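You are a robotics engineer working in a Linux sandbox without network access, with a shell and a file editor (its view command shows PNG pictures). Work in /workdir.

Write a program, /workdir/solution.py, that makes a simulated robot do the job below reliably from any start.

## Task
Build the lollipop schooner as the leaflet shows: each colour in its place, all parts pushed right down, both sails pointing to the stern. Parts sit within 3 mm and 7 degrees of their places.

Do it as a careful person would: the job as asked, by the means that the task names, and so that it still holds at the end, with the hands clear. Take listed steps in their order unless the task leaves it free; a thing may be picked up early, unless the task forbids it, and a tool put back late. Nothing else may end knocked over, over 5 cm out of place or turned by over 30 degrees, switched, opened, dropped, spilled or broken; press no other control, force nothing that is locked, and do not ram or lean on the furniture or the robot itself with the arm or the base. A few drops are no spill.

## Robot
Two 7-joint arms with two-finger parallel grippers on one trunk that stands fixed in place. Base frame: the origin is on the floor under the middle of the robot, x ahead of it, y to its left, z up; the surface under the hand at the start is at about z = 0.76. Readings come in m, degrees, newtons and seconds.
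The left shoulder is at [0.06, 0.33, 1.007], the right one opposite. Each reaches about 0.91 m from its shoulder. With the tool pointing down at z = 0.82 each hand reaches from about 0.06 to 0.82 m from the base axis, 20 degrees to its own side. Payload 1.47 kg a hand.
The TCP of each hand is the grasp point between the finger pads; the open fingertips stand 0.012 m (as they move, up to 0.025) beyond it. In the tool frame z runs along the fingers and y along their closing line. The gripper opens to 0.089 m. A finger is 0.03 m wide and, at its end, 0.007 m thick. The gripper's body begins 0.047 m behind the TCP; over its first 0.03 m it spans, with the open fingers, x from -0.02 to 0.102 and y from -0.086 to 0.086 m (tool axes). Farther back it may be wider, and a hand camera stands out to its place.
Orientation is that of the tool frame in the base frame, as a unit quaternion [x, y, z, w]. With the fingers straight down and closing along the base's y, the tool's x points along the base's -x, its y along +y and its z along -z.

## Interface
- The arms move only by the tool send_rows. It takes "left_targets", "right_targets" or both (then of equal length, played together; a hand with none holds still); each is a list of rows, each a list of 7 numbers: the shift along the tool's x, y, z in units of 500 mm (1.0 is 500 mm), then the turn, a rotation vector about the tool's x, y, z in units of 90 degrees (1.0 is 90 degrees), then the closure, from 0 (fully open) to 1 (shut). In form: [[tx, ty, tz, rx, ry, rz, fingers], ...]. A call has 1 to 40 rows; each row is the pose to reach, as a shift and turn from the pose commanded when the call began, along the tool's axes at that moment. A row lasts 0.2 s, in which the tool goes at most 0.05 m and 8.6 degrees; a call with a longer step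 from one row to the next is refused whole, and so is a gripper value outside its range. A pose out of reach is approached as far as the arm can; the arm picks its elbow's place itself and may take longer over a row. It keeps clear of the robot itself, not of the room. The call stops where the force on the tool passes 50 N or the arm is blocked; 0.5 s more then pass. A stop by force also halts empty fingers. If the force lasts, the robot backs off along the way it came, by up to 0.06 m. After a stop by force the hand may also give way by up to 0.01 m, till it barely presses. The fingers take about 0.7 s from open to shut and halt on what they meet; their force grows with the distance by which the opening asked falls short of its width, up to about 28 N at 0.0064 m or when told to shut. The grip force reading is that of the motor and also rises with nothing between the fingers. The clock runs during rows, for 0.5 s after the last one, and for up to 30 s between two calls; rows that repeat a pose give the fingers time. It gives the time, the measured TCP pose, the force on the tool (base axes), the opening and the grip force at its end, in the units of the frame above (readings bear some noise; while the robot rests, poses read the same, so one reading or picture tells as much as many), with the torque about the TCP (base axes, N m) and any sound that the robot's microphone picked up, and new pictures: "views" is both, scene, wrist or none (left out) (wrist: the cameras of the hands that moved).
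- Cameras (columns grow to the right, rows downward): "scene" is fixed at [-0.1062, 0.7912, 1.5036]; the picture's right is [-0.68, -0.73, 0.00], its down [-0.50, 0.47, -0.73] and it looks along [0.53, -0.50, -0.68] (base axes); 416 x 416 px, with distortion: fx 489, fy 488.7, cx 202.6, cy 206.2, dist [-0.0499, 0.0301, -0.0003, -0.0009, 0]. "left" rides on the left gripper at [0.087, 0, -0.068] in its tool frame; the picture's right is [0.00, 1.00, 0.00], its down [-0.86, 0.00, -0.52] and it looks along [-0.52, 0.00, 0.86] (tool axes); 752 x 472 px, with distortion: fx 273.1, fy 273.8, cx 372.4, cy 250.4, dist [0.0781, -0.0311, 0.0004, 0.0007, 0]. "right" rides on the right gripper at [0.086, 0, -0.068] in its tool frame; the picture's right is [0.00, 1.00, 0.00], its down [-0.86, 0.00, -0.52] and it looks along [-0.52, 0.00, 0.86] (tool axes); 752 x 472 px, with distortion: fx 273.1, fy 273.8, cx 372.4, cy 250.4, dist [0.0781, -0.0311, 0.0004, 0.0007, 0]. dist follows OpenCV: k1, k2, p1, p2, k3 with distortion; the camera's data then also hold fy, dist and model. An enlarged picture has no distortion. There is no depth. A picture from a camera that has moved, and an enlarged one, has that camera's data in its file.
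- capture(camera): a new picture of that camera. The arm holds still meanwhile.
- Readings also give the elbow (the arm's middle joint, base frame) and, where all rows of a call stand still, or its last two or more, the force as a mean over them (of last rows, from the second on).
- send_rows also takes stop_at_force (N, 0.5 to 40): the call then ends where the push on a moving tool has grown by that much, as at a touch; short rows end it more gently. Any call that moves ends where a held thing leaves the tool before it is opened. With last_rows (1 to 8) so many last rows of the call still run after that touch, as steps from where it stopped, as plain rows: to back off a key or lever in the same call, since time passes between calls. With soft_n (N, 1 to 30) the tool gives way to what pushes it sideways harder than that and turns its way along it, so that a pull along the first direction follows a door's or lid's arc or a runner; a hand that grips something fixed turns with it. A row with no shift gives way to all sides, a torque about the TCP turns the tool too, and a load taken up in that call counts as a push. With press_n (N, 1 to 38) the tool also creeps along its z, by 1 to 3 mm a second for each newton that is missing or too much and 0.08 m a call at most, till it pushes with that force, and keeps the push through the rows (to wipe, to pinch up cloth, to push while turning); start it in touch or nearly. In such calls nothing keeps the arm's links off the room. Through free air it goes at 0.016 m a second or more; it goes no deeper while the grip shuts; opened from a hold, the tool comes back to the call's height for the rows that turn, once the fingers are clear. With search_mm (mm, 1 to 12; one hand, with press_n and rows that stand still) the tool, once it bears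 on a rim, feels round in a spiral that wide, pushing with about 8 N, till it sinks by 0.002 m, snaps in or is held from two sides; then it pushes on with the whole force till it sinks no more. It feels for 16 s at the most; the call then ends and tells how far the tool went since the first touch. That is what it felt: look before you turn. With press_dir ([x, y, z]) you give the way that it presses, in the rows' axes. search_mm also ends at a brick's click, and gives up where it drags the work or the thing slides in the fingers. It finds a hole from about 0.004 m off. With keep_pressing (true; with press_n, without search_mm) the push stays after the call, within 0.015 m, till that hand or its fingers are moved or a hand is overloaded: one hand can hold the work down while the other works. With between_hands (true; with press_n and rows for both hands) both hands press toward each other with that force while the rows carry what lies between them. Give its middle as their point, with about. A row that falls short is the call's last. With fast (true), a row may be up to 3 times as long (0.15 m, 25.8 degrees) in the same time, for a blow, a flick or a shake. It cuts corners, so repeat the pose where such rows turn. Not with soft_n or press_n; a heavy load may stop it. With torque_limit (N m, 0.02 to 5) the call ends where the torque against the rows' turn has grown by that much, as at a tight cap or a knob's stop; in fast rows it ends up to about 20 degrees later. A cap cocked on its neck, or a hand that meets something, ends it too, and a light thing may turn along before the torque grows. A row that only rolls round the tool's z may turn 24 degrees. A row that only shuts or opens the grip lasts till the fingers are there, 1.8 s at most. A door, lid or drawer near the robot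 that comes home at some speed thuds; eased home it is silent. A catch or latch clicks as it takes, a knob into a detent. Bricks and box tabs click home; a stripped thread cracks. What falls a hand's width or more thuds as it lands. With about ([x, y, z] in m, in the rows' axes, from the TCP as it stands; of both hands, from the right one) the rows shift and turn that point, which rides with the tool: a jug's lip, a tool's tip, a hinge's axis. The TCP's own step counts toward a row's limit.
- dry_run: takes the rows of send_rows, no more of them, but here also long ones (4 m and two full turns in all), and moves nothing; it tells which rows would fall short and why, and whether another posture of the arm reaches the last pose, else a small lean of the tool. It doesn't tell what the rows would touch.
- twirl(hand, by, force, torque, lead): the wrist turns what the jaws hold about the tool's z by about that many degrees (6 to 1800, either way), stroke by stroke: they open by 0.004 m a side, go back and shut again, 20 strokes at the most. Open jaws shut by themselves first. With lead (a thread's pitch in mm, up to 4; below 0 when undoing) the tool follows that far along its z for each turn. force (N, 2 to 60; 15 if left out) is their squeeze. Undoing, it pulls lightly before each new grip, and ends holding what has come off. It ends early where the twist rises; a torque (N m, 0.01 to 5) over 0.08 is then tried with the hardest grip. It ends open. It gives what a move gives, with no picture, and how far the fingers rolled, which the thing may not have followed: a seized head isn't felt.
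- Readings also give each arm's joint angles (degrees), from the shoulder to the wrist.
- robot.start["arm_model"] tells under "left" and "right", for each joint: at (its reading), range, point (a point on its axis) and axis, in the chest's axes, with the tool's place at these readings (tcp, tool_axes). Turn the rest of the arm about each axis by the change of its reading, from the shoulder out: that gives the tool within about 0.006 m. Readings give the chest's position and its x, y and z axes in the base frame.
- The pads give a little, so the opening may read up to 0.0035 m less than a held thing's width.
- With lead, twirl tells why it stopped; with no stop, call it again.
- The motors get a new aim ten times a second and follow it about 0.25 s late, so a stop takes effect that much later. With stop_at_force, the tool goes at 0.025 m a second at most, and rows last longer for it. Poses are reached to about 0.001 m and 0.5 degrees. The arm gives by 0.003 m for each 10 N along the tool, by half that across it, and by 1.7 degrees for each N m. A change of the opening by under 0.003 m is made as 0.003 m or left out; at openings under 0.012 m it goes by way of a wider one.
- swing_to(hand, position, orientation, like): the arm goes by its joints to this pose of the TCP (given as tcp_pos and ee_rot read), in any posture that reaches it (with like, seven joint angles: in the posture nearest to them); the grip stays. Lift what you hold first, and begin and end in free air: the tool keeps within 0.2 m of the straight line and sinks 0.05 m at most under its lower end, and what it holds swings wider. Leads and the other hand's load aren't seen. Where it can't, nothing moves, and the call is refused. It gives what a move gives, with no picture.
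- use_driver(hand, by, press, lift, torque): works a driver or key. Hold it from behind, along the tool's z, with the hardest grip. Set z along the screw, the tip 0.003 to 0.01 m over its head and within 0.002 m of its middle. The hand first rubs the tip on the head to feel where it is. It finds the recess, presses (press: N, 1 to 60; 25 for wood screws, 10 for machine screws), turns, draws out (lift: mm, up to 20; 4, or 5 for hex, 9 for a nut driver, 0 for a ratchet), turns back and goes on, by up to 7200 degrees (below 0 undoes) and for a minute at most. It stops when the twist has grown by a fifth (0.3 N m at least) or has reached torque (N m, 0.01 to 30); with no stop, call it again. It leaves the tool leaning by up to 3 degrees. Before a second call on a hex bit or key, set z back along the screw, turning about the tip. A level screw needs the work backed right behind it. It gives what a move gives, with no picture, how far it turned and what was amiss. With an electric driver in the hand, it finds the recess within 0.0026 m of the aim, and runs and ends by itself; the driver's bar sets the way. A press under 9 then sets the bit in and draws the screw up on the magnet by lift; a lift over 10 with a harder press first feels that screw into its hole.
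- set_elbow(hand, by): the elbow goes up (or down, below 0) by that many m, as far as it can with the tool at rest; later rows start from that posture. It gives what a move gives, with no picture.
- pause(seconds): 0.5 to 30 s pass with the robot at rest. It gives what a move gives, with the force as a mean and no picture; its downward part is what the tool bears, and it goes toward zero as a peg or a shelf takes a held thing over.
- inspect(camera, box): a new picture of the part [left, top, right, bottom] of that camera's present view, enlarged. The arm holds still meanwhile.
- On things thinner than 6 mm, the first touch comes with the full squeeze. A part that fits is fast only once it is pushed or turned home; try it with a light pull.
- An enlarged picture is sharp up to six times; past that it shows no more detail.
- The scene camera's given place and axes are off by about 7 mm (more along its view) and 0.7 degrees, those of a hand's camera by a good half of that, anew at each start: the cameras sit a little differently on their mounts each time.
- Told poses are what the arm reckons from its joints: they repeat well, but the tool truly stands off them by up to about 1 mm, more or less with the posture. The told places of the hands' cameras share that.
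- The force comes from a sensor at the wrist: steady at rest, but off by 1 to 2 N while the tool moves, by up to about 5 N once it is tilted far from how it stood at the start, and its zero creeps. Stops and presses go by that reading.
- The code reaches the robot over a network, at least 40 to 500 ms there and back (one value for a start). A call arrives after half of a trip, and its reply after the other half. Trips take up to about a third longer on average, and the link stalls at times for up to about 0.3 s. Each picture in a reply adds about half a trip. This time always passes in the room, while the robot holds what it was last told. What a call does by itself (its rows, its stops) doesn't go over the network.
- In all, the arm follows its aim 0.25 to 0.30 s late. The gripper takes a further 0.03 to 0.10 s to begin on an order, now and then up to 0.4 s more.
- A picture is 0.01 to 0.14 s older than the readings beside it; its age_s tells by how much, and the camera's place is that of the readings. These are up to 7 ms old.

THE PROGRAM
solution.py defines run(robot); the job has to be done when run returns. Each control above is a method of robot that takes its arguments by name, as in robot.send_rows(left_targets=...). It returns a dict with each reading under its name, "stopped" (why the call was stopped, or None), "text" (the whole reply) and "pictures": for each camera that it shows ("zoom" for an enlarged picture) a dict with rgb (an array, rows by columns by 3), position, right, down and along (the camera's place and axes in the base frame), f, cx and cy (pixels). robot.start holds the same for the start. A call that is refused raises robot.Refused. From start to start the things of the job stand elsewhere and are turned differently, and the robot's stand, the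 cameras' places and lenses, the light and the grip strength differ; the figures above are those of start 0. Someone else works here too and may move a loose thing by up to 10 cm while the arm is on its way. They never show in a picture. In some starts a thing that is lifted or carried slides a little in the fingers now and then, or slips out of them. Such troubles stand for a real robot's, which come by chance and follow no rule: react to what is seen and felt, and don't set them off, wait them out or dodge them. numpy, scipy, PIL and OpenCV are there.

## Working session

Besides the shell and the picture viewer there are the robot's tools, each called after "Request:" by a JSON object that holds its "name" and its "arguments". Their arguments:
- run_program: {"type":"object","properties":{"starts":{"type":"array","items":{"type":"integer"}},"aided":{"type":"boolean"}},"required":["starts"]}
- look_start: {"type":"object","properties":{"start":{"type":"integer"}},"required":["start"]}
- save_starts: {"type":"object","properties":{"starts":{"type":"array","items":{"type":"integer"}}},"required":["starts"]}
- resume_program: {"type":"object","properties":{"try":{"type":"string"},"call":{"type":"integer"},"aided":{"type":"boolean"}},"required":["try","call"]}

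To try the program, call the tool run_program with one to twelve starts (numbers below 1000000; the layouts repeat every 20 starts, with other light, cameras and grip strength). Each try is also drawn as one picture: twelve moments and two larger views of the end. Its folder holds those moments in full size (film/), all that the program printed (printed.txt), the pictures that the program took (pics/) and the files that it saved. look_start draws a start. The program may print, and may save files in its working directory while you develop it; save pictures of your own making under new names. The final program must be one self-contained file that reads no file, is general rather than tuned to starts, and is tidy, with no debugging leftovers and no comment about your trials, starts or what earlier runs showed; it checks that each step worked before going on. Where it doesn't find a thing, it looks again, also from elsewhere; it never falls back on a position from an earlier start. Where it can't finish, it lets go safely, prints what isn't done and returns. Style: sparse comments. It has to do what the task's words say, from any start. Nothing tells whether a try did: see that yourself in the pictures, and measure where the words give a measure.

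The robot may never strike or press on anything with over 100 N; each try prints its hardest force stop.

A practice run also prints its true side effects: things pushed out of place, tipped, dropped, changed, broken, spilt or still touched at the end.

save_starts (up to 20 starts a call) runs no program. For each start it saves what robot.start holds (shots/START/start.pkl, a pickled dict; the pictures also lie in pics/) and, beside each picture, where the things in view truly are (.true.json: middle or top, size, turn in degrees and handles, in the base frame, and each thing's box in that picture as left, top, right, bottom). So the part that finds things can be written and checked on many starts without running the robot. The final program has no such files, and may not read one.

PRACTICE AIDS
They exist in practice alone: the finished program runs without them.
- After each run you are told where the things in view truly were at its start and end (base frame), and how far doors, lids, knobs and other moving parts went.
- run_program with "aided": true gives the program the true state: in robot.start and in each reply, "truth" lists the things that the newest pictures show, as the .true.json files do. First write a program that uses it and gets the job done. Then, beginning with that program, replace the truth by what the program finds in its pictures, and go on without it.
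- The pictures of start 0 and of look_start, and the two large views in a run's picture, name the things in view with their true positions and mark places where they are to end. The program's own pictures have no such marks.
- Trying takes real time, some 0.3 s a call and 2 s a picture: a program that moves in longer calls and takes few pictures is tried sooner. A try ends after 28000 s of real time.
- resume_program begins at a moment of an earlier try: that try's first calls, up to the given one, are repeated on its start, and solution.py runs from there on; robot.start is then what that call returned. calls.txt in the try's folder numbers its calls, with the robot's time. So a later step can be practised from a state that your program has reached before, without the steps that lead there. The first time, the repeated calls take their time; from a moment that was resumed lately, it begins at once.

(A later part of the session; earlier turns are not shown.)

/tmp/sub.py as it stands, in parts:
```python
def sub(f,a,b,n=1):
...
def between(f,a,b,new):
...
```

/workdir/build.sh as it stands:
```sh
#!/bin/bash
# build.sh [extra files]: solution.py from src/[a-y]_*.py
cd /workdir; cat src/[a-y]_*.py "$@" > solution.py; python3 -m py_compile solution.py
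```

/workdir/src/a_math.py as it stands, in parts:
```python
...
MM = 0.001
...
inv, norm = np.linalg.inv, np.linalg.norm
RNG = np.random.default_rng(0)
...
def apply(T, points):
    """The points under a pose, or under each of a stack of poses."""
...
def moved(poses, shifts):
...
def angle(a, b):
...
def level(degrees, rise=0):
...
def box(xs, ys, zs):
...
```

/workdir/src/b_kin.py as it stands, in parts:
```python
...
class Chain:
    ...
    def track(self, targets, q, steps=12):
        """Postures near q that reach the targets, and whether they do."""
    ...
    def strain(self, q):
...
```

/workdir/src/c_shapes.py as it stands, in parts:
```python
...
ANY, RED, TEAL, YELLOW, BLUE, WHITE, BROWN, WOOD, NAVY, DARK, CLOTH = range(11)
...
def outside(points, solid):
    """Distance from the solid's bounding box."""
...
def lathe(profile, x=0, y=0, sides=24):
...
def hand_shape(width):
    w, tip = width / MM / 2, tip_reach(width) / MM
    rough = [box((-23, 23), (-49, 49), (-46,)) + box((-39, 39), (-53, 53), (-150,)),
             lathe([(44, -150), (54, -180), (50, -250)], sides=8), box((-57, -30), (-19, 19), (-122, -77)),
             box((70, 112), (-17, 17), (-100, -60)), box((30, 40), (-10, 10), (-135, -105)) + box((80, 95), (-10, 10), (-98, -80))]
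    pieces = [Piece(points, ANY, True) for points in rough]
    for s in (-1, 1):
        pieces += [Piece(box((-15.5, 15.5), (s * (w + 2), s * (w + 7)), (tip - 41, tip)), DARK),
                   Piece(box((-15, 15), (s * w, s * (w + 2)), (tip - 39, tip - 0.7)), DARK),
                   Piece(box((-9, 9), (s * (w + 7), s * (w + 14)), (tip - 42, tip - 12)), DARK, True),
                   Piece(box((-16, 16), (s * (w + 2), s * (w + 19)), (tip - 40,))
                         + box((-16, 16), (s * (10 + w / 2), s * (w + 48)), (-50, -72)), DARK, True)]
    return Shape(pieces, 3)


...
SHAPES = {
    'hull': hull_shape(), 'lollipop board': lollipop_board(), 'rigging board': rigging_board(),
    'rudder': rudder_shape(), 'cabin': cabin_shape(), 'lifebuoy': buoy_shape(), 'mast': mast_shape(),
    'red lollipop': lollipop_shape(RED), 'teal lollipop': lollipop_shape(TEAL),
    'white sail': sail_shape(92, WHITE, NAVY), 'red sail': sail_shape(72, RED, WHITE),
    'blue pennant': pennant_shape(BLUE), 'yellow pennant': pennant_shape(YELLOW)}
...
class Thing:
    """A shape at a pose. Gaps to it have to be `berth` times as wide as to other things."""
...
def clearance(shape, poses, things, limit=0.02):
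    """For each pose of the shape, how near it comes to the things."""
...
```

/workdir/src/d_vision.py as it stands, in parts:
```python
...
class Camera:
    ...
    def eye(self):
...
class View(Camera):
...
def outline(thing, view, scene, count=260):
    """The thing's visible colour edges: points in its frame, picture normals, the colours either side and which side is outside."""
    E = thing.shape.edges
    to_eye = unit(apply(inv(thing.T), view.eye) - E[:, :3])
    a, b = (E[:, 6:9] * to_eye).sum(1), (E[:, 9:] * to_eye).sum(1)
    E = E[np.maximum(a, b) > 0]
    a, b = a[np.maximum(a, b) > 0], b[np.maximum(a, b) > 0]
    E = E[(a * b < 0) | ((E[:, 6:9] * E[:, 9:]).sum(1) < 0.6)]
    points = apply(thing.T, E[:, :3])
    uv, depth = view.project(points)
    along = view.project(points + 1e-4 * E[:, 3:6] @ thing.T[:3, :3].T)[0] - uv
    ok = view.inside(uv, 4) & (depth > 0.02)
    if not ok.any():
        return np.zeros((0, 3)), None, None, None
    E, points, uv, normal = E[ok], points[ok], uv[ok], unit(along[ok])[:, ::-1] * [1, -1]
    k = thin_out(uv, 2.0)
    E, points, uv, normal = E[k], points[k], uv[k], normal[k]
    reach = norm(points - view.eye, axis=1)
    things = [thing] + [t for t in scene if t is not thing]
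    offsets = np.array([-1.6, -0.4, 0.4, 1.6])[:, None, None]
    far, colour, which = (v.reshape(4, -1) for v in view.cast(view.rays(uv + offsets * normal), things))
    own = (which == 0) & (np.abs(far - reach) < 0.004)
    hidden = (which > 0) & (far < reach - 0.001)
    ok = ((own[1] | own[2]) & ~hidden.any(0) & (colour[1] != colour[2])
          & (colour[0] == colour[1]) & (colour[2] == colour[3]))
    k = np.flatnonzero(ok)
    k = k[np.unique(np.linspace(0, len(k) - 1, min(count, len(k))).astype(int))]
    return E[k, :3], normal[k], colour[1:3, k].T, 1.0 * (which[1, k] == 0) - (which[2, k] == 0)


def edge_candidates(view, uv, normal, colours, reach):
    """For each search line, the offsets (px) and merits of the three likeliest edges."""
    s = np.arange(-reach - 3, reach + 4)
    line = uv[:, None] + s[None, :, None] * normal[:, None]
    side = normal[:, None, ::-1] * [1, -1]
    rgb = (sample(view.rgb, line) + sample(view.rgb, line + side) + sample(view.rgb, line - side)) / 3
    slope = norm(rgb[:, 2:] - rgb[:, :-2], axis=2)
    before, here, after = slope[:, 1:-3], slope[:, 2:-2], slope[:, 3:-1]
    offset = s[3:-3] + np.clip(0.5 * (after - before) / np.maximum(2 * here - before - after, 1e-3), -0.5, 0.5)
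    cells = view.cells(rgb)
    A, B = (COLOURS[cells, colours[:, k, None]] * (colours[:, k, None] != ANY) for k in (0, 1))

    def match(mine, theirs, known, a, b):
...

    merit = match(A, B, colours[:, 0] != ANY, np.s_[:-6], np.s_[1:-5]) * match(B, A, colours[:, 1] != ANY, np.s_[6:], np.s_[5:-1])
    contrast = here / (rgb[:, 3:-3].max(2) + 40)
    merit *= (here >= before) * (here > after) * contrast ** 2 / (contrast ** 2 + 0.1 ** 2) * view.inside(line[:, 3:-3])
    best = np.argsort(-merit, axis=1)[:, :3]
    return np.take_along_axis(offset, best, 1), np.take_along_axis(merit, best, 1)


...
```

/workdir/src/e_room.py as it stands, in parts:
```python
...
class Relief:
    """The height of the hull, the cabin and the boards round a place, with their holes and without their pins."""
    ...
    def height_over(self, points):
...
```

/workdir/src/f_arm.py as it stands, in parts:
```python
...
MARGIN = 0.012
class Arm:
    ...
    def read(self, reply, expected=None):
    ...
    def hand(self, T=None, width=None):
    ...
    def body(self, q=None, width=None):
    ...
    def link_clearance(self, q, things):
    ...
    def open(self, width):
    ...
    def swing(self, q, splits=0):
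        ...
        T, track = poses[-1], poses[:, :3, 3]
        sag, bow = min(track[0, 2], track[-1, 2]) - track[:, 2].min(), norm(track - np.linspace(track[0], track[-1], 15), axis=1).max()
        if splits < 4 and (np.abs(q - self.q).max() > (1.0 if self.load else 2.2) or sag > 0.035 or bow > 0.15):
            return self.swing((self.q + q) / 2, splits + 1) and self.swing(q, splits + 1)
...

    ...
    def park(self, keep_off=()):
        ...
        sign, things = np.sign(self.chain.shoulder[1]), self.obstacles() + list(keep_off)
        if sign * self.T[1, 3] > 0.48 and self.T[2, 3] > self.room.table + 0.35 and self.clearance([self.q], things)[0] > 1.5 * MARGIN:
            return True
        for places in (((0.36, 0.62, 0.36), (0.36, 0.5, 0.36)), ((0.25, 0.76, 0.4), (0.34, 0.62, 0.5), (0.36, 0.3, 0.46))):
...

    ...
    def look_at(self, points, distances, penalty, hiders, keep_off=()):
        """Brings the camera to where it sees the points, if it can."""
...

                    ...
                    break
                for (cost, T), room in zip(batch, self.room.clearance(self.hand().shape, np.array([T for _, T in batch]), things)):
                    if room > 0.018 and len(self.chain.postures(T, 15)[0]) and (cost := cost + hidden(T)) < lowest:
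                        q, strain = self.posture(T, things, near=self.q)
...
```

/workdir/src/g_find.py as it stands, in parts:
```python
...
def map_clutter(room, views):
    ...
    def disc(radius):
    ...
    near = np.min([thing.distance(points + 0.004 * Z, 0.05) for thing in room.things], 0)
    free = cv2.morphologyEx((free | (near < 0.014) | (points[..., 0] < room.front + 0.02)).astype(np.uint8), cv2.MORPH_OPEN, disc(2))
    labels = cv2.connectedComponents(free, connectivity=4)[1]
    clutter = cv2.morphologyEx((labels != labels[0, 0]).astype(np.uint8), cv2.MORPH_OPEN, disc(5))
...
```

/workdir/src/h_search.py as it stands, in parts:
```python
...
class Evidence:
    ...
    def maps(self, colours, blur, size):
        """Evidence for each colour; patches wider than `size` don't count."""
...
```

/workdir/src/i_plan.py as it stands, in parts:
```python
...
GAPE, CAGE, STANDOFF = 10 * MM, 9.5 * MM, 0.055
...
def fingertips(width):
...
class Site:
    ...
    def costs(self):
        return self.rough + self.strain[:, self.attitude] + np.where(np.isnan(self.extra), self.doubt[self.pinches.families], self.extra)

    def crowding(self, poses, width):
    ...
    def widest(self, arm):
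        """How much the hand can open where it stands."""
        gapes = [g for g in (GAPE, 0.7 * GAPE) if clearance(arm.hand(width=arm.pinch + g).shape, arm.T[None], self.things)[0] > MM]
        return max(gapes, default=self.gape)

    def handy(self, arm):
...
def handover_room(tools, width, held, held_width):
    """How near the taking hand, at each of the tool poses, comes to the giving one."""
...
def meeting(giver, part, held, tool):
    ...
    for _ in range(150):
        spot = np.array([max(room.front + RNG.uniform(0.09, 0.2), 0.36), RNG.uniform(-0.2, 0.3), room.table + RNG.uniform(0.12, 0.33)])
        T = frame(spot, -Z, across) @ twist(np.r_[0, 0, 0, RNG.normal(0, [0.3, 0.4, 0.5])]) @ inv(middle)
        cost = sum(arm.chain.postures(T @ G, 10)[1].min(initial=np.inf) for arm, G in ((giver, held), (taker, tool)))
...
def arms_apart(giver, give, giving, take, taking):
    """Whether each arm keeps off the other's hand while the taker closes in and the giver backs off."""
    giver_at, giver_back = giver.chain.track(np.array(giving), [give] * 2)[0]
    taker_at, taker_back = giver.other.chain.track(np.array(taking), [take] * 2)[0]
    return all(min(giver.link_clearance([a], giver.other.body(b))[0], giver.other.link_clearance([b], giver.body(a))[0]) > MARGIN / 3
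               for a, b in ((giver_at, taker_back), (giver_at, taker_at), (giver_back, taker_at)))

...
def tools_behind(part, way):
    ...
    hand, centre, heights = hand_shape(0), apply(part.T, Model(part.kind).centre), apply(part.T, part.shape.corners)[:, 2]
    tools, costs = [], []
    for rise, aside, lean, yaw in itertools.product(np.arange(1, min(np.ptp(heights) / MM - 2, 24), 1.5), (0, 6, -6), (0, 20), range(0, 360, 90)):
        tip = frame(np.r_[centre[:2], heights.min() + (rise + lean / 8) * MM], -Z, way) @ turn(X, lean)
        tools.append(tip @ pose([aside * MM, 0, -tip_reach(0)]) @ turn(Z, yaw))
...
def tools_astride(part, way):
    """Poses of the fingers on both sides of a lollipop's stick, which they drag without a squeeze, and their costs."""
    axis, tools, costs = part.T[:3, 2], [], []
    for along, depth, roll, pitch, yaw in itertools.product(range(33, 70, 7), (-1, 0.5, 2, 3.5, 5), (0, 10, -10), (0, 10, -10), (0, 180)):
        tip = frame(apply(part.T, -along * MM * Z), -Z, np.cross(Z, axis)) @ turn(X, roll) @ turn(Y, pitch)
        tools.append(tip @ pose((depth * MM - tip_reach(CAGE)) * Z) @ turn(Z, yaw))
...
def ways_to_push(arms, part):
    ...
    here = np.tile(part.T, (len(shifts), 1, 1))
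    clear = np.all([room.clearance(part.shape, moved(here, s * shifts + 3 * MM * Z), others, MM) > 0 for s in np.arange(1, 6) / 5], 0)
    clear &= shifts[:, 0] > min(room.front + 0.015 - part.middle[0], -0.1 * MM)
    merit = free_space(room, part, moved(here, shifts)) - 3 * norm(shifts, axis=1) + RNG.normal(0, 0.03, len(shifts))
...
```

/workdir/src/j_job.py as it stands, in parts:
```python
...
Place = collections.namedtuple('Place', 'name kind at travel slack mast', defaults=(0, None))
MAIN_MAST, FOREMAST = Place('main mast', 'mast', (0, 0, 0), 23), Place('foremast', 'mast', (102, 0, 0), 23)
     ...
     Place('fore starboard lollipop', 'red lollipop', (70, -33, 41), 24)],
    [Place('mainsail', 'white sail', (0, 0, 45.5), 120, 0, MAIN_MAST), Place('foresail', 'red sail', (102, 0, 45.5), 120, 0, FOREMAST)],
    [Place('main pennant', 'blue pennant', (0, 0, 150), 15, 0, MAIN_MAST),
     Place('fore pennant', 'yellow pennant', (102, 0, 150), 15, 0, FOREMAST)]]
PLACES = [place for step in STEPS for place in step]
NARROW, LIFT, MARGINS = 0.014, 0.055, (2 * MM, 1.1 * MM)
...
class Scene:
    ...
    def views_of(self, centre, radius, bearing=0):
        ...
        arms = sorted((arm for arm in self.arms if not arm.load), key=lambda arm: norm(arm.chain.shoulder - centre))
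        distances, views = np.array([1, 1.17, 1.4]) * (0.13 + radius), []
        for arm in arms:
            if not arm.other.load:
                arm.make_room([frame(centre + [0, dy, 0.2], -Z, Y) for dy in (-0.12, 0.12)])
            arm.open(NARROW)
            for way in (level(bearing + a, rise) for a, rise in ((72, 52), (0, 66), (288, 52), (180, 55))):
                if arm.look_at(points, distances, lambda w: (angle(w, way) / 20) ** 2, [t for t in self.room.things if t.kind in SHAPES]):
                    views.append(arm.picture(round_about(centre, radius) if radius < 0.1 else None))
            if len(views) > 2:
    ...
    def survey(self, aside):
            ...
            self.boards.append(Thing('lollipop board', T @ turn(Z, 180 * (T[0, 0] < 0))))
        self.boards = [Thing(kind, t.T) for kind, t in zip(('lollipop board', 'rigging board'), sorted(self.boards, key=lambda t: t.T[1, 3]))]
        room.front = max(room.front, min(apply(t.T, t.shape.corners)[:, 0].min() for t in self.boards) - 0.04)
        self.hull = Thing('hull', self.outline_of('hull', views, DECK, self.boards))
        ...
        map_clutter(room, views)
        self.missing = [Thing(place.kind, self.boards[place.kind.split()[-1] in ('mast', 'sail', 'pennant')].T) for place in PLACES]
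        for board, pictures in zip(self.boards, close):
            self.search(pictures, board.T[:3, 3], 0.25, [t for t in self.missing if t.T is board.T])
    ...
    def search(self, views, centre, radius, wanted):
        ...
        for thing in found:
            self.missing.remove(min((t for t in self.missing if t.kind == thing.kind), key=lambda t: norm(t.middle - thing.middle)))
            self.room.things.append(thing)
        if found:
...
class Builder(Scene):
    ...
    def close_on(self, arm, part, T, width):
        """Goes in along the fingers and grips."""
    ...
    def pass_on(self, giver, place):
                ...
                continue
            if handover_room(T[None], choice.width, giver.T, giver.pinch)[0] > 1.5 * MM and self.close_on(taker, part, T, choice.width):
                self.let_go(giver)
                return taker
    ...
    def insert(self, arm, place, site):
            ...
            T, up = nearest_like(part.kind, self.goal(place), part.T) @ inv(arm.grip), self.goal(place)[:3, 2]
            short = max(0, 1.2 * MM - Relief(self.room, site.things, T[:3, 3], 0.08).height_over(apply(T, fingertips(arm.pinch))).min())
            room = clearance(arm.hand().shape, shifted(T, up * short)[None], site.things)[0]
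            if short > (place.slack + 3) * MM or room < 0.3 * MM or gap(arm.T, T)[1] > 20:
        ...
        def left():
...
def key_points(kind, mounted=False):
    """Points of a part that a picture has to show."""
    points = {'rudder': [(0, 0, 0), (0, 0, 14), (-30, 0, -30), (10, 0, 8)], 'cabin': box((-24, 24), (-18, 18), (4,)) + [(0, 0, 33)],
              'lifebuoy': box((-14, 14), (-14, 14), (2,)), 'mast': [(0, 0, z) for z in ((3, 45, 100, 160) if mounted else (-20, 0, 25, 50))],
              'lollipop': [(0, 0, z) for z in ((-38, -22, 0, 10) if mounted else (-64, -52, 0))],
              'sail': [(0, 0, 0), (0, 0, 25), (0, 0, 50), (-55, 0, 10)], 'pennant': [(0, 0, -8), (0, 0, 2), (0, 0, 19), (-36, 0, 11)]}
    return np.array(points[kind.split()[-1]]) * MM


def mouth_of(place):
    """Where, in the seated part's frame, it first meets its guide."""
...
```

```bash
cd /workdir; cat src/h_search.py src/b_kin.py
```

```text
# ---------------------------------------------------------------- finding parts

KEY_COLOURS = {'rudder': RED, 'cabin': BROWN, 'lifebuoy': RED, 'mast': BROWN, 'red lollipop': RED, 'teal lollipop': TEAL,
               'white sail': WHITE, 'red sail': RED, 'blue pennant': BLUE, 'yellow pennant': YELLOW}
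MATCH, PENNANT_ENDS = 2.8, ((0, -1), (21, 1))
WAYS = np.array([level(137.5 * k, np.degrees(np.arcsin(k / 75 - 0.993))) for k in range(150)])


class Evidence:
    """What a view says for or against each colour, over and above the things known so far."""

    def __init__(self, view, room, things, corners):
        self.view = view
        uv, depth = view.project(corners)
        low, high = np.clip([uv.min(0), uv.max(0)], [[0, 0], [8, 8]], [view.size - 9, view.size - 1])
        step = max(1.0, 0.5 * MM * view.f[0] / max(depth.mean(), 0.05))
        self.shape = ((high - low)[::-1] / step / 2).astype(int).clip(2) * 2
        self.per_mm = view.f[0] * MM / max(depth.mean(), 0.05) / step
        uv = low + step * np.indices(self.shape)[::-1].transpose(1, 2, 0)
        self.K = np.vstack([np.column_stack([np.diag(view.f), view.centre - low]) / step + 0.5 * np.outer([1, 1], Z), Z])
        rgb = sample(cv2.GaussianBlur(view.rgb, (0, 0), 0.4 * step), uv)
        self.chance, self.glare = COLOURS[view.cells(rgb)], rgb.min(2) > 215
        self.rays = view.rays(uv[::2, ::2] + step / 2)
        self.far = (room.table - view.eye[2]) / np.minimum(self.rays[:, 2], -1e-3)
        spot = view.eye + self.rays * self.far[:, None]
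        self.colour = np.where((room.depth(spot) > -0.004) | (spot[:, 0] < room.front), ANY, CLOTH)
        self.add(list(things) + view.hands)

    def add(self, things):
        def spread_out(values):
            return values.reshape(self.shape // 2).repeat(2, 0).repeat(2, 1)

        for thing in things:
            thing.cast(self.view.eye, self.rays, self.far, self.colour)
        self.depth = spread_out(self.far * (self.rays @ self.view.T[:3, 2])).astype(np.float32)
        colour = spread_out(self.colour)
        self.expected = np.where(colour == ANY, 0.4, np.take_along_axis(self.chance, colour[..., None], 2)[..., 0])

    def maps(self, colours, blur, size):
        """Evidence for each colour; patches wider than `size` don't count."""
        maps, window = [], np.ones((int(size / MM * self.per_mm) | 1,) * 2, np.uint8)
        for colour in colours:
            chance = np.ascontiguousarray(self.chance[..., colour])
            wide = cv2.morphologyEx(cv2.blur(cv2.dilate(chance, None), (5, 5)), cv2.MORPH_OPEN, window)
            ratio = (0.03 + 0.95 * chance) / (0.06 + 0.95 * np.maximum(self.expected, wide))
            maps.append(cv2.GaussianBlur(np.log(np.maximum(ratio, 0.7 * self.glare)), (0, 0), blur * self.per_mm))
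        return np.array(maps, np.float32)

    def read(self, maps, layers, poses, points):
        """The maps' values at the points under each pose, and whether they are seen."""
        M = (self.K @ (inv(self.view.T) @ poses)[:, :3]).astype(np.float32)
        x, y, z = (M[:, :, :3] @ points.T.astype(np.float32) + M[:, :, 3:]).transpose(1, 0, 2)
        z = np.maximum(z, 0.01)
        x, y = x / z, y / z
        seen = (x >= 0) & (y >= 0) & (x < self.shape[1]) & (y < self.shape[0])
        pixel = (y.astype(np.int32) * self.shape[1] + x.astype(np.int32)) * seen
        seen &= z < self.depth.ravel()[pixel] + 2 * MM
        return maps.ravel()[pixel + layers * self.depth.size] * seen, seen


@functools.cache
class Model:
    """What the search needs to know of a kind of part: spots on its surface, and how it tends to lie."""

    def __init__(self, kind):
        self.shape = shape = SHAPES[kind]
        skin = RNG.permutation(shape.skin[shape.skin[:, 6] != ANY])
        self.area, skin = len(skin) * (shape.grain / MM) ** 2, skin[:400]
        gaps, order = np.ones(len(skin)), []
        for _ in skin:
            order.append(gaps.argmax())
            gaps = np.minimum(gaps, norm((skin - skin[order[-1]])[:, :6] * np.repeat([1, 2 * MM], 3), axis=1))
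        self.skin = skin = skin[order]
        self.bare = np.empty((len(WAYS), len(skin)), np.float32)
        for k, way in enumerate(WAYS):
            far = norm(skin[:, :3] - way, axis=1) - 1.5 * MM
            self.bare[k] = ~shape.cast(way, unit(skin[:, :3] - way), far, np.zeros(len(skin), int))
        self.centre = np.average([p.middle for p in shape.pieces], 0, [p.hull.volume for p in shape.pieces])
        planes = ConvexHull(shape.corners - self.centre).equations
        anyhow = Rotation.random(1000, 1)
        downs = anyhow.apply(Z)
        for _ in range(30):
            downs = planes[(downs @ planes[:, :3].T / planes[:, 3]).argmin(1), :3]
        self.rests = downs.copy()
        downs[::3] = -Z
        self.downs = np.unique(downs[:45].round(2), axis=0)
        resting = Rotation.from_matrix([aligning(down, -Z)[:3, :3] for down in downs])
        resting = Rotation.from_rotvec(RNG.uniform(0, 2 * np.pi, (1000, 1)) * Z) * resting
        leaning = Rotation.from_rotvec(RNG.normal(0, 0.25, (1000, 3))) * resting
        self.turns = Rotation.concatenate([resting, resting, leaning, anyhow[:500]]).as_matrix()
        self.rim = shape.corners[np.unique((shape.corners @ WAYS[::2].T).argmax(0))]


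class Search:
    """Looks for parts round a place, by trying poses against the colours in several views."""

    def __init__(self, room, views, centre, radius, known, aloft=False):
        self.room, self.views, self.known, self.rejected = room, views, list(known), []
        self.low = np.r_[centre[:2] - radius, centre[2] - radius if aloft else room.table]
        self.high = np.r_[centre[:2] + radius, centre[2] + radius if aloft else room.table + 0.12]
        corners = np.array(box(*zip(self.low - [0.04, 0.04, 0], self.high + [0.04, 0.04, 0.1])))
        self.evidence = [Evidence(view, room, known, corners) for view in views]
        self.base = None if aloft else Relief(room, known, centre, radius + 0.1)

    def scorer(self, kind, blur, count):
        """A function that gives, for poses, the evidence (summed over square millimetres) and the area seen."""
        model = Model(kind)
        skin = model.skin[:count]
        colours, layers = np.unique(skin[:, 6].astype(int), return_inverse=True)
        maps = [e.maps(colours, blur, 1.3 * model.shape.radius) + 0.3 * blur for e in self.evidence]

        def score(poses):
            total, visible = np.zeros(len(poses)), np.zeros(len(poses))
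            for e, m in zip(self.evidence, maps):
                way = np.einsum('nij,ni->nj', poses[:, :3, :3], unit(e.view.eye - apply(poses, [model.centre])[:, 0]))
                facing = np.maximum(way @ skin[:, 3:6].T, 0).astype(np.float32) * model.bare[(way @ WAYS.T).argmax(1), :count]
                values, seen = e.read(m, layers, poses, skin[:, :3])
                total += (facing * values).sum(1)
                visible += (facing * seen).sum(1)
            return total * model.area / len(skin), visible * model.area / len(skin)

        return score

    def strangeness(self, kind, poses):
        """A penalty for poses that are sunk, afloat, unsteady or out of place."""
        if self.base is None:
            return np.zeros(len(poses))
        model = Model(kind)
        over = self.base.height_over(apply(poses, model.rim)).min(1) / MM
        off = np.maximum(self.room.depth(poses[:, :3, 3]), self.room.front - poses[:, 0, 3])
        steady = (-poses[:, 2, :3] @ model.downs.T).max(1)
        return model.area * len(self.views) * (
            np.clip(-over - 2, 0, 10) / 8 + np.clip(over - 3, 0, 20) / 100 + np.clip(off / 0.05 - 0.4, 0, 1)
            + np.minimum(0.1 * np.sqrt(np.abs(1 - steady)), 0.04) + 0.02 * (poses[:, 2, 2] < 0.9))

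    def guesses(self, kind, count):
        model, colour = Model(kind), KEY_COLOURS[kind]
        cell = 0.006 if self.high[0] - self.low[0] > 0.25 else 0.004
        voxels = np.mgrid[tuple(slice(a + 0.004, b, cell) for a, b in zip(self.low, self.high))].reshape(3, -1).T
        heat = sum(e.read(e.maps([colour], 1.5, 1.3 * model.shape.radius), 0, np.eye(4)[None], voxels)[0][0] for e in self.evidence)
        for thing in (t for t in self.rejected if t.kind == kind and t.support < 0.45):
            heat[norm(voxels - thing.middle, axis=1) < 0.06] = 0
        odds = np.maximum(heat - 0.4 * max(heat.max(), 0), 0).astype(float) ** 3 + 1e-12
        spots = voxels[RNG.choice(len(voxels), count, p=odds / odds.sum())]
        anchors = RNG.choice(model.skin[model.skin[:, 6] == colour], count)
        poses = np.tile(np.eye(4), (count, 1, 1))
        poses[:, :3, :3] = RNG.choice(model.turns, count)
        poses[:, :3, 3] = spots - np.einsum('nij,nj->ni', poses[:, :3, :3], anchors[:, :3] - 2 * MM * anchors[:, 3:6])
        poses[:, 2, 3] -= self.base.height_over(apply(poses, model.rim)).min(1) * (RNG.random(count) < 0.8)
        seats = [t.T @ pose(np.array(p) * MM) @ turn(Z, a) for t in self.known for name, p in SEATS.get(t.kind, [])
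                 if name in kind for a in range(0, 360, 10)]
        return np.concatenate([poses, np.reshape(seats, (-1, 4, 4))])

    def best(self, kind, poses):
        """Improves the most promising poses step by step; gives the one that fits best as a thing."""
        model = Model(kind)
        centre, radius = model.centre, model.shape.radius
        probes = centre + radius * np.eye(4, 3)[2 * model.shape.round:]
        for blur, count, stages in ((2, 60, [(160, 3), (90, 2.2)]), (1, 150, [(50, 1.8), (30, 1.3), (16, 1)]),
                                    (0.5, 400, [(10, 0.7), (8, 0.4), (6, 0)])):
            score = self.scorer(kind, blur, count)
            for keep, size in stages:
                total = score(poses)[0] - self.strangeness(kind, poses)
                order = np.argsort(-total)[:40 * keep]
                marks, chosen, free = apply(poses[order], probes), [], np.ones(len(order), bool)
                while free.any() and len(chosen) < keep:
                    chosen.append(free.argmax())
                    free &= norm(marks - marks[chosen[-1]], axis=2).max(1) > (0.09 - 0.02 * size) * radius ** 0.5
                tries = 30 if size else 1
                poses, total = poses[order[chosen]].repeat(tries, 0), total[order[chosen]]
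                steps = RNG.normal(size=(len(poses), 6)) * size * MM * RNG.uniform(0.3, 1.3, (len(poses), 1))
                steps[::tries] = steps[1::2, 2:5] = 0
                arms = poses[:, :3, :3] @ centre
                poses[:, :3, :3] = Rotation.from_rotvec(steps[:, 3:] / (0.4 * radius)).as_matrix() @ poses[:, :3, :3]
                poses[:, :3, 3] += steps[:, :3] + arms - poses[:, :3, :3] @ centre
        things = [Thing(kind, T) for T in poses[total >= total[0] - 0.3 * abs(total[0])]]
        for thing in things:
            fit({thing: spread(2, 8)}, self.views, self.known, (3, 2, 1.5), steady=True)
        poses = np.array([thing.T for thing in things])
        for thing, total, visible, penalty in zip(things, *score(poses), self.strangeness(kind, poses)):
            thing.quality = (total - 0.2 * visible) / MATCH / max(visible, 0.3 * model.area)
            thing.score = max(total - 0.2 * visible - penalty, 0.1 * total) * thing.support ** 3
        return max(things, key=lambda t: t.score)

    def find(self, kinds, hints=()):
        """As many of the listed parts as the views show."""
        missing, found = list(kinds), []
        while missing:
            options = []
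            for kind in sorted(set(missing)):
                former = [t.T for t in hints if t.kind == kind]
                options.append(self.best(kind, np.concatenate([self.guesses(kind, 8000), np.reshape(former, (-1, 4, 4))])))
            options.sort(key=lambda t: -t.score)
            hints, taken = list(hints) + [t for t in options if t.support > 0.45], []
            for thing in options:
                if thing.quality < 0.15 or thing.support < 0.5 or thing.quality + thing.support < 0.85:
                    self.rejected.append(thing)
                    if sum(t.kind == thing.kind for t in self.rejected) > 3 and not taken:
                        missing = [kind for kind in missing if kind != thing.kind]
                elif all(clearance(thing.shape, thing.T[None], [t])[0] > 0.006 for t in taken):
                    taken.append(thing)
                    missing.remove(thing.kind)
            for e in self.evidence:
                e.add(taken)
            found += taken
            self.known += taken
        return found


def turn_over(thing, views, scene):
    """A pennant has nearly the same outline either way up: turns it over if the dark hole shows at its other end."""
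    if 'pennant' not in thing.kind:
        return False
    ring, others, doubt = np.array([level(a) for a in range(0, 360, 30)]), [t for t in scene if t is not thing], 0
    for view, (z, outward) in itertools.product(views, PENNANT_ENDS):
        points = apply(thing.T, MM * np.vstack([r * ring + z * Z for r in (1, 2.6, 5.3)]))
        facing = outward * thing.T[:3, 2] @ unit(view.eye - points[0])
        if facing > 0.35 and view.sees(points, others, 3).all():
            light = np.log(sample(view.rgb, view.project(points)[0]).sum(1) + 30).reshape(3, -1).mean(1)
            doubt += outward * facing * (np.clip(light[2] - light[:2].mean(), 0, 0.4) - 0.17)
    if doubt > 0.05:
        thing.T = thing.T @ about(10.5 * MM * Z, turn(X, 180))
    return doubt > 0.05


# ---------------------------------------------------------------- arm kinematics

def spins(axis, a):
    """Rotation matrices about the y (1) or z (2) axis."""
    R = np.zeros(a.shape + (3, 3))
    i, j = (axis + 1) % 3, (axis + 2) % 3
    R[..., axis, axis] = 1
    R[..., i, i] = R[..., j, j] = np.cos(a)
    R[..., j, i] = np.sin(a)
    R[..., i, j] = -R[..., j, i]
    return R


def wrap(a):
    return (a + np.pi) % (2 * np.pi) - np.pi


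class Chain:
    """A seven-joint arm whose axes alternate between z and y when all joints are at zero."""

    def __init__(self, model, chest):
        self.at = np.radians(model['at'])
        self.lo, self.hi = np.radians(model['range']).T
        self.points = apply(chest, model['point'])
        self.axes = unit(np.array(model['axis']) @ chest[:3, :3].T)
        self.tool = chest @ pose(model['tcp'], Rotation.from_matrix(np.array(model['tool_axes']).T).as_matrix())
        self.skews = [np.cross(np.eye(3), a) for a in self.axes]
        T, points, axes = (a[0] for a in self.forward(np.zeros(7)))
        self.signs = np.sign(axes.sum(1))
        self.shoulder, self.rest = points[1], T[:3, :3]
        self.upper, self.lower, self.hand = points[3] - points[1], points[5] - points[3], T[:3, 3] - points[5]

    def forward(self, q):
        """Tool poses, joint points and joint axes for postures q (n, 7)."""
        q = np.atleast_2d(q) - self.at
        R, t = np.broadcast_to(np.eye(3), (len(q), 3, 3)), np.zeros((len(q), 3))
        points, axes = np.empty((len(q), 7, 3)), np.empty((len(q), 7, 3))
        for i, K in enumerate(self.skews):
            points[:, i], axes[:, i] = R @ self.points[i] + t, R @ self.axes[i]
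            R = R @ (np.eye(3) + np.sin(q[:, i, None, None]) * K + (1 - np.cos(q[:, i, None, None])) * (K @ K))
            t = points[:, i] - R @ self.points[i]
        T = np.zeros((len(q), 4, 4))
        T[:, :3, :3], T[:, :3, 3], T[:, 3, 3] = R @ self.tool[:3, :3], R @ self.tool[:3, 3] + t, 1
        return T, points, axes

    def track(self, targets, q, steps=12):
        """Postures near q that reach the targets, and whether they do."""
        q = np.array(q, float)
        for k in range(steps + 1):
            T, points, axes = self.forward(q)
            D = targets[:, :3, :3] @ T[:, :3, :3].transpose(0, 2, 1)
            e = np.hstack([targets[:, :3, 3] - T[:, :3, 3], 0.3 * Rotation.from_matrix(D).as_rotvec()])
            size = norm(e, axis=1)
            if k == steps or size.max() < 1e-4:
                return q, size < 1e-3
            J = np.concatenate([np.cross(axes, T[:, None, :3, 3] - points), 0.3 * axes], 2)
            e *= np.minimum(1, 0.15 / np.maximum(size, 1e-9))[:, None]
            A = J.transpose(0, 2, 1) @ J + 2e-4 * np.eye(6)
            q = np.clip(q + (J @ np.linalg.solve(A, e[..., None]))[..., 0], self.lo, self.hi)

    def postures(self, T, step=5):
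        """The postures that reach T, sampled over the last joint, with their strain, easiest first."""
        q7 = np.radians(np.arange(-170, 170.1, step))
        R6 = T[:3, :3] @ self.rest.T @ spins(2, -q7)
        w = T[:3, 3] - R6 @ self.hand - self.shoulder
        a, b = norm(self.upper), norm(self.lower)
        bend = ((w * w).sum(1) - a * a - b * b) / (2 * a * b)
        ok = np.abs(bend) < 1
        q7, R6, w, bend = q7[ok], R6[ok], w[ok], np.arccos(bend[ok])
        q4 = bend + np.arctan2(self.upper[0], self.upper[2]) - np.arctan2(self.lower[0], self.lower[2])
        R4, n = spins(1, q4), unit(w)
        v = self.upper + R4 @ self.lower
        base = spins(2, np.arctan2(n[:, 1], n[:, 0])) @ spins(1, np.arccos(n[:, 2]) - np.arctan2(v[:, 0], v[:, 2]))
        a5, a6 = (base @ R4)[:, :, 2], R6[:, :, 1]
        C = (a5 * n).sum(1) * (a6 * n).sum(1)
        A, B = (a5 * a6).sum(1) - C, (np.cross(n, a5) * a6).sum(1)
        c = -C / np.maximum(np.hypot(A, B), 1e-9)
        k = np.tile(np.flatnonzero(np.abs(c) < 1), 2)
        if not len(k):
            return np.zeros((0, 7)), np.zeros(0)
        swivel = wrap(np.arctan2(B, A)[k] + np.repeat([1, -1], len(k) // 2) * np.arccos(c[k]))
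        R3 = Rotation.from_rotvec(n[k] * swivel[:, None]).as_matrix() @ base[k]
        W = (R3 @ R4[k]).transpose(0, 2, 1) @ R6[k]
        q = np.column_stack([np.arctan2(R3[:, 1, 2], R3[:, 0, 2]), np.arccos(np.clip(R3[:, 2, 2], -1, 1)),
                             np.arctan2(R3[:, 2, 1], -R3[:, 2, 0]), q4[k], np.arctan2(-W[:, 0, 1], W[:, 1, 1]),
                             np.arctan2(-W[:, 2, 0], W[:, 2, 2]), q7[k]])
        other = np.column_stack([wrap(q[:, 0] + np.pi), -q[:, 1], wrap(q[:, 2] + np.pi), q[:, 3:]])
        q, swivel = np.vstack([q, other]) * self.signs, np.tile(swivel, 2)
        strain = self.strain(q) + (swivel / 0.9) ** 2
        order = np.argsort(strain)
        order = order[strain[order] < 8]
        return q[order], strain[order]

    def strain(self, q):
        room = np.degrees(np.minimum(q - self.lo, self.hi - q))
        room[:, [3, 5]] = np.minimum(room[:, [3, 5]], np.degrees(q[:, [3, 5]]) - [28, 5])
        cost = (np.maximum(0, 1 - room / 35) ** 2).sum(1) * 3 + 0.15 * (q[:, 2] ** 2 + 0.3 * q[:, 4] ** 2)
        return np.where(room.min(1) < 8, np.inf, cost)
```

```bash
cd /workdir; cat > /tmp/e2.py <<'EOF'
exec(open('/workdir/src/sub.py').read())
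sub('c_shapes.py','''    rough = [box((-23, 23), (-49, 49), (-46,)) + box((-39, 39), (-53, 53), (-150,)),
             lathe([(44, -150), (54, -180), (50, -250)], sides=8), box((-57, -30), (-19, 19), (-122, -77)),
             box((70, 112), (-17, 17), (-100, -60)), box((30, 40), (-10, 10), (-135, -105)) + box((80, 95), (-10, 10), (-98, -80))]
''','''    rough = [box((-23, 23), (-49, 49), (-46,)) + box((-39, 39), (-53, 53), (-150,)),
             lathe([(44, -150), (54, -180), (50, -250)], sides=8),
             box((-57, -30), (-19, 19), (-122, -77)), box((70, 112), (-17, 17), (-100, -60)),
             box((30, 40), (-10, 10), (-135, -105)) + box((80, 95), (-10, 10), (-98, -80))]
''')
sub('d_vision.py','''"""The thing's visible colour edges: points in its frame, picture normals, the colours either side and which side is outside."""''',
 '''"""The thing's visible colour edges: points in its frame, picture normals, the colours either side and the outer side."""''')
sub('d_vision.py','''    merit = match(A, B, colours[:, 0] != ANY, np.s_[:-6], np.s_[1:-5]) * match(B, A, colours[:, 1] != ANY, np.s_[6:], np.s_[5:-1])
''','''    merit = match(A, B, colours[:, 0] != ANY, np.s_[:-6], np.s_[1:-5])
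    merit *= match(B, A, colours[:, 1] != ANY, np.s_[6:], np.s_[5:-1])
''')
sub('f_arm.py','''        sag, bow = min(track[0, 2], track[-1, 2]) - track[:, 2].min(), norm(track - np.linspace(track[0], track[-1], 15), axis=1).max()
''','''        sag = min(track[0, 2], track[-1, 2]) - track[:, 2].min()
        bow = norm(track - np.linspace(track[0], track[-1], 15), axis=1).max()
''')
sub('f_arm.py','''        if sign * self.T[1, 3] > 0.48 and self.T[2, 3] > self.room.table + 0.35 and self.clearance([self.q], things)[0] > 1.5 * MARGIN:
''','''        away = sign * self.T[1, 3] > 0.48 and self.T[2, 3] > self.room.table + 0.35
        if away and self.clearance([self.q], things)[0] > 1.5 * MARGIN:
''')
sub('f_arm.py','''                for (cost, T), room in zip(batch, self.room.clearance(self.hand().shape, np.array([T for _, T in batch]), things)):
''','''                gaps = self.room.clearance(self.hand().shape, np.array([T for _, T in batch]), things)
                for (cost, T), room in zip(batch, gaps):
''')
sub('g_find.py','''    free = cv2.morphologyEx((free | (near < 0.014) | (points[..., 0] < room.front + 0.02)).astype(np.uint8), cv2.MORPH_OPEN, disc(2))
''','''    free |= (near < 0.014) | (points[..., 0] < room.front + 0.02)
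    free = cv2.morphologyEx(free.astype(np.uint8), cv2.MORPH_OPEN, disc(2))
''')
sub('h_search.py','''        heat = sum(e.read(e.maps([colour], 1.5, 1.3 * model.shape.radius), 0, np.eye(4)[None], voxels)[0][0] for e in self.evidence)
''','''        maps = [e.maps([colour], 1.5, 1.3 * model.shape.radius) for e in self.evidence]
        heat = sum(e.read(m, 0, np.eye(4)[None], voxels)[0][0] for e, m in zip(self.evidence, maps))
''')
sub('i_plan.py','''        return self.rough + self.strain[:, self.attitude] + np.where(np.isnan(self.extra), self.doubt[self.pinches.families], self.extra)
''','''        extra = np.where(np.isnan(self.extra), self.doubt[self.pinches.families], self.extra)
        return self.rough + self.strain[:, self.attitude] + extra
''')
sub('i_plan.py','''        gapes = [g for g in (GAPE, 0.7 * GAPE) if clearance(arm.hand(width=arm.pinch + g).shape, arm.T[None], self.things)[0] > MM]
        return max(gapes, default=self.gape)
''','''        for gape in (GAPE, 0.7 * GAPE):
            if clearance(arm.hand(width=arm.pinch + gape).shape, arm.T[None], self.things)[0] > MM:
                return gape
        return self.gape
''')
sub('i_plan.py','''        spot = np.array([max(room.front + RNG.uniform(0.09, 0.2), 0.36), RNG.uniform(-0.2, 0.3), room.table + RNG.uniform(0.12, 0.33)])
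''','''        spot = RNG.uniform([room.front + 0.09, -0.2, room.table + 0.12], [room.front + 0.2, 0.3, room.table + 0.33])
        spot[0] = max(spot[0], 0.36)
''')
sub('i_plan.py','''    return all(min(giver.link_clearance([a], giver.other.body(b))[0], giver.other.link_clearance([b], giver.body(a))[0]) > MARGIN / 3
''','''    return all(min(giver.link_clearance([a], taker.body(b))[0], taker.link_clearance([b], giver.body(a))[0]) > MARGIN / 3
''')
sub('i_plan.py','''    giver_at, giver_back = giver.chain.track(np.array(giving), [give] * 2)[0]
    taker_at, taker_back = giver.other.chain.track''','''    taker = giver.other
    giver_at, giver_back = giver.chain.track(np.array(giving), [give] * 2)[0]
    taker_at, taker_back = taker.chain.track''')
sub('i_plan.py','''    tools, costs = [], []
    for rise, aside, lean, yaw in itertools.product(np.arange(1, min(np.ptp(heights) / MM - 2, 24), 1.5), (0, 6, -6), (0, 20), range(0, 360, 90)):
''','''    rises, tools, costs = np.arange(1, min(np.ptp(heights) / MM - 2, 24), 1.5), [], []
    for rise, aside, lean, yaw in itertools.product(rises, (0, 6, -6), (0, 20), range(0, 360, 90)):
''')
sub('i_plan.py','''    axis, tools, costs = part.T[:3, 2], [], []
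    for along, depth, roll, pitch, yaw in itertools.product(range(33, 70, 7), (-1, 0.5, 2, 3.5, 5), (0, 10, -10), (0, 10, -10), (0, 180)):
''','''    axis, leans, tools, costs = part.T[:3, 2], (0, 10, -10), [], []
    for along, depth, roll, pitch, yaw in itertools.product(range(33, 70, 7), (-1, 0.5, 2, 3.5, 5), leans, leans, (0, 180)):
''')
sub('i_plan.py','''    clear = np.all([room.clearance(part.shape, moved(here, s * shifts + 3 * MM * Z), others, MM) > 0 for s in np.arange(1, 6) / 5], 0)
''','''    slides = [moved(here, share * shifts + 3 * MM * Z) for share in np.arange(1, 6) / 5]
    clear = np.all([room.clearance(part.shape, poses, others, MM) > 0 for poses in slides], 0)
''')
sub('j_job.py','''    [Place('mainsail', 'white sail', (0, 0, 45.5), 120, 0, MAIN_MAST), Place(''','''    [Place('mainsail', 'white sail', (0, 0, 45.5), 120, 0, MAIN_MAST),
     Place(''')
sub('j_job.py','''            arm.open(NARROW)
            for way in (level(bearing + a, rise) for a, rise in ((72, 52), (0, 66), (288, 52), (180, 55))):
                if arm.look_at(points, distances, lambda w: (angle(w, way) / 20) ** 2, [t for t in self.room.things if t.kind in SHAPES]):
''','''            arm.open(NARROW)
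            for way in (level(bearing + a, rise) for a, rise in ((72, 52), (0, 66), (288, 52), (180, 55))):
                if arm.look_at(points, distances, lambda w: (angle(w, way) / 20) ** 2, hiders):
''')
sub('j_job.py','''        distances, views = np.array([1, 1.17, 1.4]) * (0.13 + radius), []
''','''        distances, views = np.array([1, 1.17, 1.4]) * (0.13 + radius), []
        hiders = [t for t in self.room.things if t.kind in SHAPES]
''')
sub('j_job.py','''        self.boards = [Thing(kind, t.T) for kind, t in zip(('lollipop board', 'rigging board'), sorted(self.boards, key=lambda t: t.T[1, 3]))]
''','''        right, left = sorted(self.boards, key=lambda t: t.T[1, 3])
        self.boards = [Thing('lollipop board', right.T), Thing('rigging board', left.T)]
''')
sub('j_job.py','''        self.missing = [Thing(place.kind, self.boards[place.kind.split()[-1] in ('mast', 'sail', 'pennant')].T) for place in PLACES]
''','''        self.missing = [Thing(p.kind, self.boards[p.kind.split()[-1] in ('mast', 'sail', 'pennant')].T) for p in PLACES]
''')
sub('j_job.py','''            self.missing.remove(min((t for t in self.missing if t.kind == thing.kind), key=lambda t: norm(t.middle - thing.middle)))
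''','''            alike = [t for t in self.missing if t.kind == thing.kind]
            self.missing.remove(min(alike, key=lambda t: norm(t.middle - thing.middle)))
''')
sub('j_job.py','''            if handover_room(T[None], choice.width, giver.T, giver.pinch)[0] > 1.5 * MM and self.close_on(taker, part, T, choice.width):
''','''            room = handover_room(T[None], choice.width, giver.T, giver.pinch)[0]
            if room > 1.5 * MM and self.close_on(taker, part, T, choice.width):
''')
sub('j_job.py','''            short = max(0, 1.2 * MM - Relief(self.room, site.things, T[:3, 3], 0.08).height_over(apply(T, fingertips(arm.pinch))).min())
''','''            relief = Relief(self.room, site.things, T[:3, 3], 0.08)
            short = max(0, 1.2 * MM - relief.height_over(apply(T, fingertips(arm.pinch))).min())
''')
between('j_job.py',"    points = {'rudder'","    return np.array(points[kind",'''    points = {'rudder': [(0, 0, 0), (0, 0, 14), (-30, 0, -30), (10, 0, 8)],
              'cabin': box((-24, 24), (-18, 18), (4,)) + [(0, 0, 33)],
              'lifebuoy': box((-14, 14), (-14, 14), (2,)),
              'mast': [(0, 0, z) for z in ((3, 45, 100, 160) if mounted else (-20, 0, 25, 50))],
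              'lollipop': [(0, 0, z) for z in ((-38, -22, 0, 10) if mounted else (-64, -52, 0))],
              'sail': [(0, 0, 0), (0, 0, 25), (0, 0, 50), (-55, 0, 10)],
              'pennant': [(0, 0, -8), (0, 0, 2), (0, 0, 19), (-36, 0, 11)]}
''')
EOF
cat src/sub.py; python3 /tmp/e2.py; awk 'length>130 {print FILENAME": "FNR": "length}' src/[a-y]_*.py; grep -n -A12 "^def key_points" src/j_job.py; cat /tmp/dr1.txt /tmp/dr2.txt; python3 -m pyflakes --version
```

```text
def sub(f,a,b,n=1):
    s=open('/workdir/src/'+f).read(); assert s.count(a)>=1,(f,a); open('/workdir/src/'+f,'w').write(s.replace(a,b) if n==0 else s.replace(a,b,n))
def between(f,a,b,new):
    s=open('/workdir/src/'+f).read(); i=s.index(a); j=s.index(b,i+1) if b else len(s); open('/workdir/src/'+f,'w').write(s[:i]+new+s[j:])
640:def key_points(kind, mounted=False):
641-    """Points of a part that a picture has to show."""
642-    points = {'rudder': [(0, 0, 0), (0, 0, 14), (-30, 0, -30), (10, 0, 8)],
643-              'cabin': box((-24, 24), (-18, 18), (4,)) + [(0, 0, 33)],
644-              'lifebuoy': box((-14, 14), (-14, 14), (2,)),
645-              'mast': [(0, 0, z) for z in ((3, 45, 100, 160) if mounted else (-20, 0, 25, 50))],
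646-              'lollipop': [(0, 0, z) for z in ((-38, -22, 0, 10) if mounted else (-64, -52, 0))],
647-              'sail': [(0, 0, 0), (0, 0, 25), (0, 0, 50), (-55, 0, 10)],
648-              'pennant': [(0, 0, -8), (0, 0, 2), (0, 0, 19), (-36, 0, 11)]}
649-    return np.array(points[kind.split()[-1]]) * MM
650-
651-
652-def mouth_of(place):
20 13 calls 274 sim 456 cpu 84 CAGE:redl51
30 13 calls 270 sim 448 cpu 74 PASS_ON gap18@swin gap27@<gen CAGE:teal23
python3.13: No module named pyflakes
```

```bash
cd /workdir; ./build.sh; sleep 570; cat /tmp/dr1.txt /tmp/dr2.txt
```

```text
20 13 calls 274 sim 456 cpu 84 CAGE:redl51
21 13 calls 269 sim 446 cpu 126 PASS_ON 1v:redl 1v:redl 1v:redl* PUSH:teal35
22 13 calls 269 sim 450 cpu 90 PASS_ON CAGE:teal23 PUSH:blup35
23 13 calls 285 sim 483 cpu 93 PASS_ON CAGE:redl35 PUSH:yelp23 PASS_ON gap22@<gen
24 13 calls 255 sim 433 cpu 68 PASS_ON
25 13 calls 308 sim 517 cpu 100 PASS_ON gap21@<gen [the blue pennant cannot be passed to the other hand] SET_DOWN PASS_ON
26 0 calls 55 sim 92 cpu 21 PASS_ON gap22@reac [no clear way for the left arm] SET_DOWN [no clear way for the left arm] SET_DOWN PASS_ON gap24@reac [no clear way for the left arm]
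27 13 calls 259 sim 435 cpu 81 PASS_ON gap22@reac
30 13 calls 270 sim 448 cpu 74 PASS_ON gap18@swin gap27@<gen CAGE:teal23
31 13 calls 310 sim 521 cpu 82 PASS_ON gap28@<gen [no way to hold the lifebuoy for its place] SET_DOWN SET_DOWN
32 13 calls 271 sim 453 cpu 89 PASS_ON
33 13 calls 242 sim 413 cpu 100 
34 13 calls 252 sim 426 cpu 61 
35 13 calls 271 sim 465 cpu 66 PUSH:rudr71 PASS_ON
36 13 calls 288 sim 466 cpu 94 PASS_ON PUSH:yelp51 PASS_ON
37 13 calls 300 sim 493 cpu 93 PASS_ON gap19@reac PASS_ON [the teal lollipop cannot be passed to the other hand] SET_DOWN
```

```bash
cd /workdir; cat src/why.py src/st.py; ls -t /tmp/dry*.pkl | head; export OMP_NUM_THREADS=1 OPENBLAS_NUM_THREADS=1; python3 src/why.py /tmp/dry26_0.pkl
```

```text
exec(open('/workdir/src/dry.py').read().split("if __name__=='__main__':\n  for n")[0])
def ld(f):
    n,th,arms=pickle.load(open(f,'rb')); B=scene(n); B.room.things=[Thing(*t) for t in th]; B.hull=B.room.things[0]; B.boards=B.room.things[1:3]; B.arms[0].robot.B=B
    for a,(q,T,w,g,p,l) in zip(B.arms,arms): a.q,a.T,a.width,a.grip,a.pinch=q,T,w,g,p; a.load=B.room.things[l] if l else None; a.robot.q[a.side]=q; a.closure=1-w/SPAN
    for p in PLACES:
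        for t in B.loose():
            if t.kind==p.kind and B.sits(p,t): B.mounted[p]=t
    return B
for f in sys.argv[1:]:
    B=ld(f); a=[a for a in B.arms if a.load][0]; part=a.load; place=[p for p in PLACES if p.kind==part.kind and p not in B.mounted][0]
    site=B.place_site(place,part,[a],pinch_of(a),MM); q=site.handy(a); th=a.obstacles()
    print(f,place.name,a.side,'q0',np.degrees(a.q).round(),'q1',np.degrees(q).round(),'other',a.other.T[:3,3]*1e3)
    for qq in (a.q,q):
        T=a.chain.forward(qq)[0]; print('  tcp',T[0,:3,3]*1e3,'z',T[0,:3,2],'hand',B.room.clearance(a.hand().shape,T,th)*1e3,'load',B.room.clearance(part.shape,T@a.grip,th)*1e3,'links',a.link_clearance([qq],th)*1e3,a.link_clearance([qq],a.other.body())*1e3,'front',B.room.front)
    print('  line',(a.clearance(np.linspace(a.q,q,25),th)*1e3).round())
    for k in range(3): t0=time.time(); print('  route',len(a.route(q)),round(time.time()-t0,1))
exec(open('/workdir/src/plan0.py').read().split("if __name__=='__main__':\n  for n")[0])
def state(run,k,n):
    B=Builder(Mock(n)); S=pickle.load(open(f'/workdir/runs/{run}/state{k}.pkl','rb')); B.room.things=th=[Thing(*t) for t in S['things']]; B.room.inside,B.room.front=S['inside'],S['front']; B.room.walls=S['walls'].astype(float) if 'walls' in S else np.full((*GRID,4),-1.0); B.room.mishaps=S.get('mishaps',[])
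    B.hull=th[0]; B.boards=th[1:3]; B.mounted={p:th[S['mounted'][p.name]] for p in PLACES if p.name in S['mounted']}; B.missing=[Thing(*t) for t in S['missing']]
    for a,d in zip(B.arms,S['arms']): a.__dict__.update(d); a.load=None if d['load'] is None else th[d['load']]; a.robot.q[a.side]=a.q
    return B
np.set_printoptions(precision=1,suppress=True,linewidth=200)
from PIL import Image
def views_at(run,B,t0,t1):
    d=f'/workdir/runs/{run}'; ts=[float(l.split()[1]) for l in open(d+'/calls.txt') if 'inspect' in l or 'capture' in l]
    fs=sorted((f for f in glob.glob(d+'/pics/*.png') if '/000_' not in f),key=lambda f:int(f.split('/')[-1].split('_')[0])); out=[]
    for t,f in zip(ts,fs):
        if t0<=t<=t1:
            p=json.load(open(f[:-3]+'json')); p['rgb']=np.array(Image.open(f).convert('RGB')); out.append((t,f,p))
    return out
def view(B,p,side):
    a=B.arms[side]; T=camera_pose(p)@inv(a.told_mount); return View(p,T@a.mount,[Thing('hand',T,hand_shape(0.014))],a)
/tmp/dry37_6.pkl
/tmp/dry26_2.pkl
/tmp/dry26_1.pkl
/tmp/dry26_0.pkl
/tmp/dry25_11.pkl
/tmp/dry31_2.pkl
/tmp/dry30_6.pkl
/tmp/dry29_10.pkl
/tmp/dry29_9.pkl
/tmp/dry29_8.pkl
/tmp/dry26_0.pkl rudder left q0 [  27.    9.    9.  116.   24.   53. -136.] q1 [   5.   26.   19.   99.  -10.   57. -145.] other [ 359.9 -500.  1120. ]
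  tcp [443.8 -19.1 924. ] z [-0.1 -0.3 -0.9] hand [20.] load [20.] links [23.1] [23.1] front 0.30400000000000005
  tcp [594.5 121.1 883.8] z [ 0. -0. -1.] hand [16.] load [0.] links [23.1] [23.1] front 0.30400000000000005
  line [20. 20. 20. 20. 20. 20. 20. 20. 20. 20. 20. 20. 20. 20. 20. 19. 17. 16. 14. 13. 12. 11. 10.  1.  0.]
  route 0 0.0
  route 0 0.0
  route 0 0.0
```

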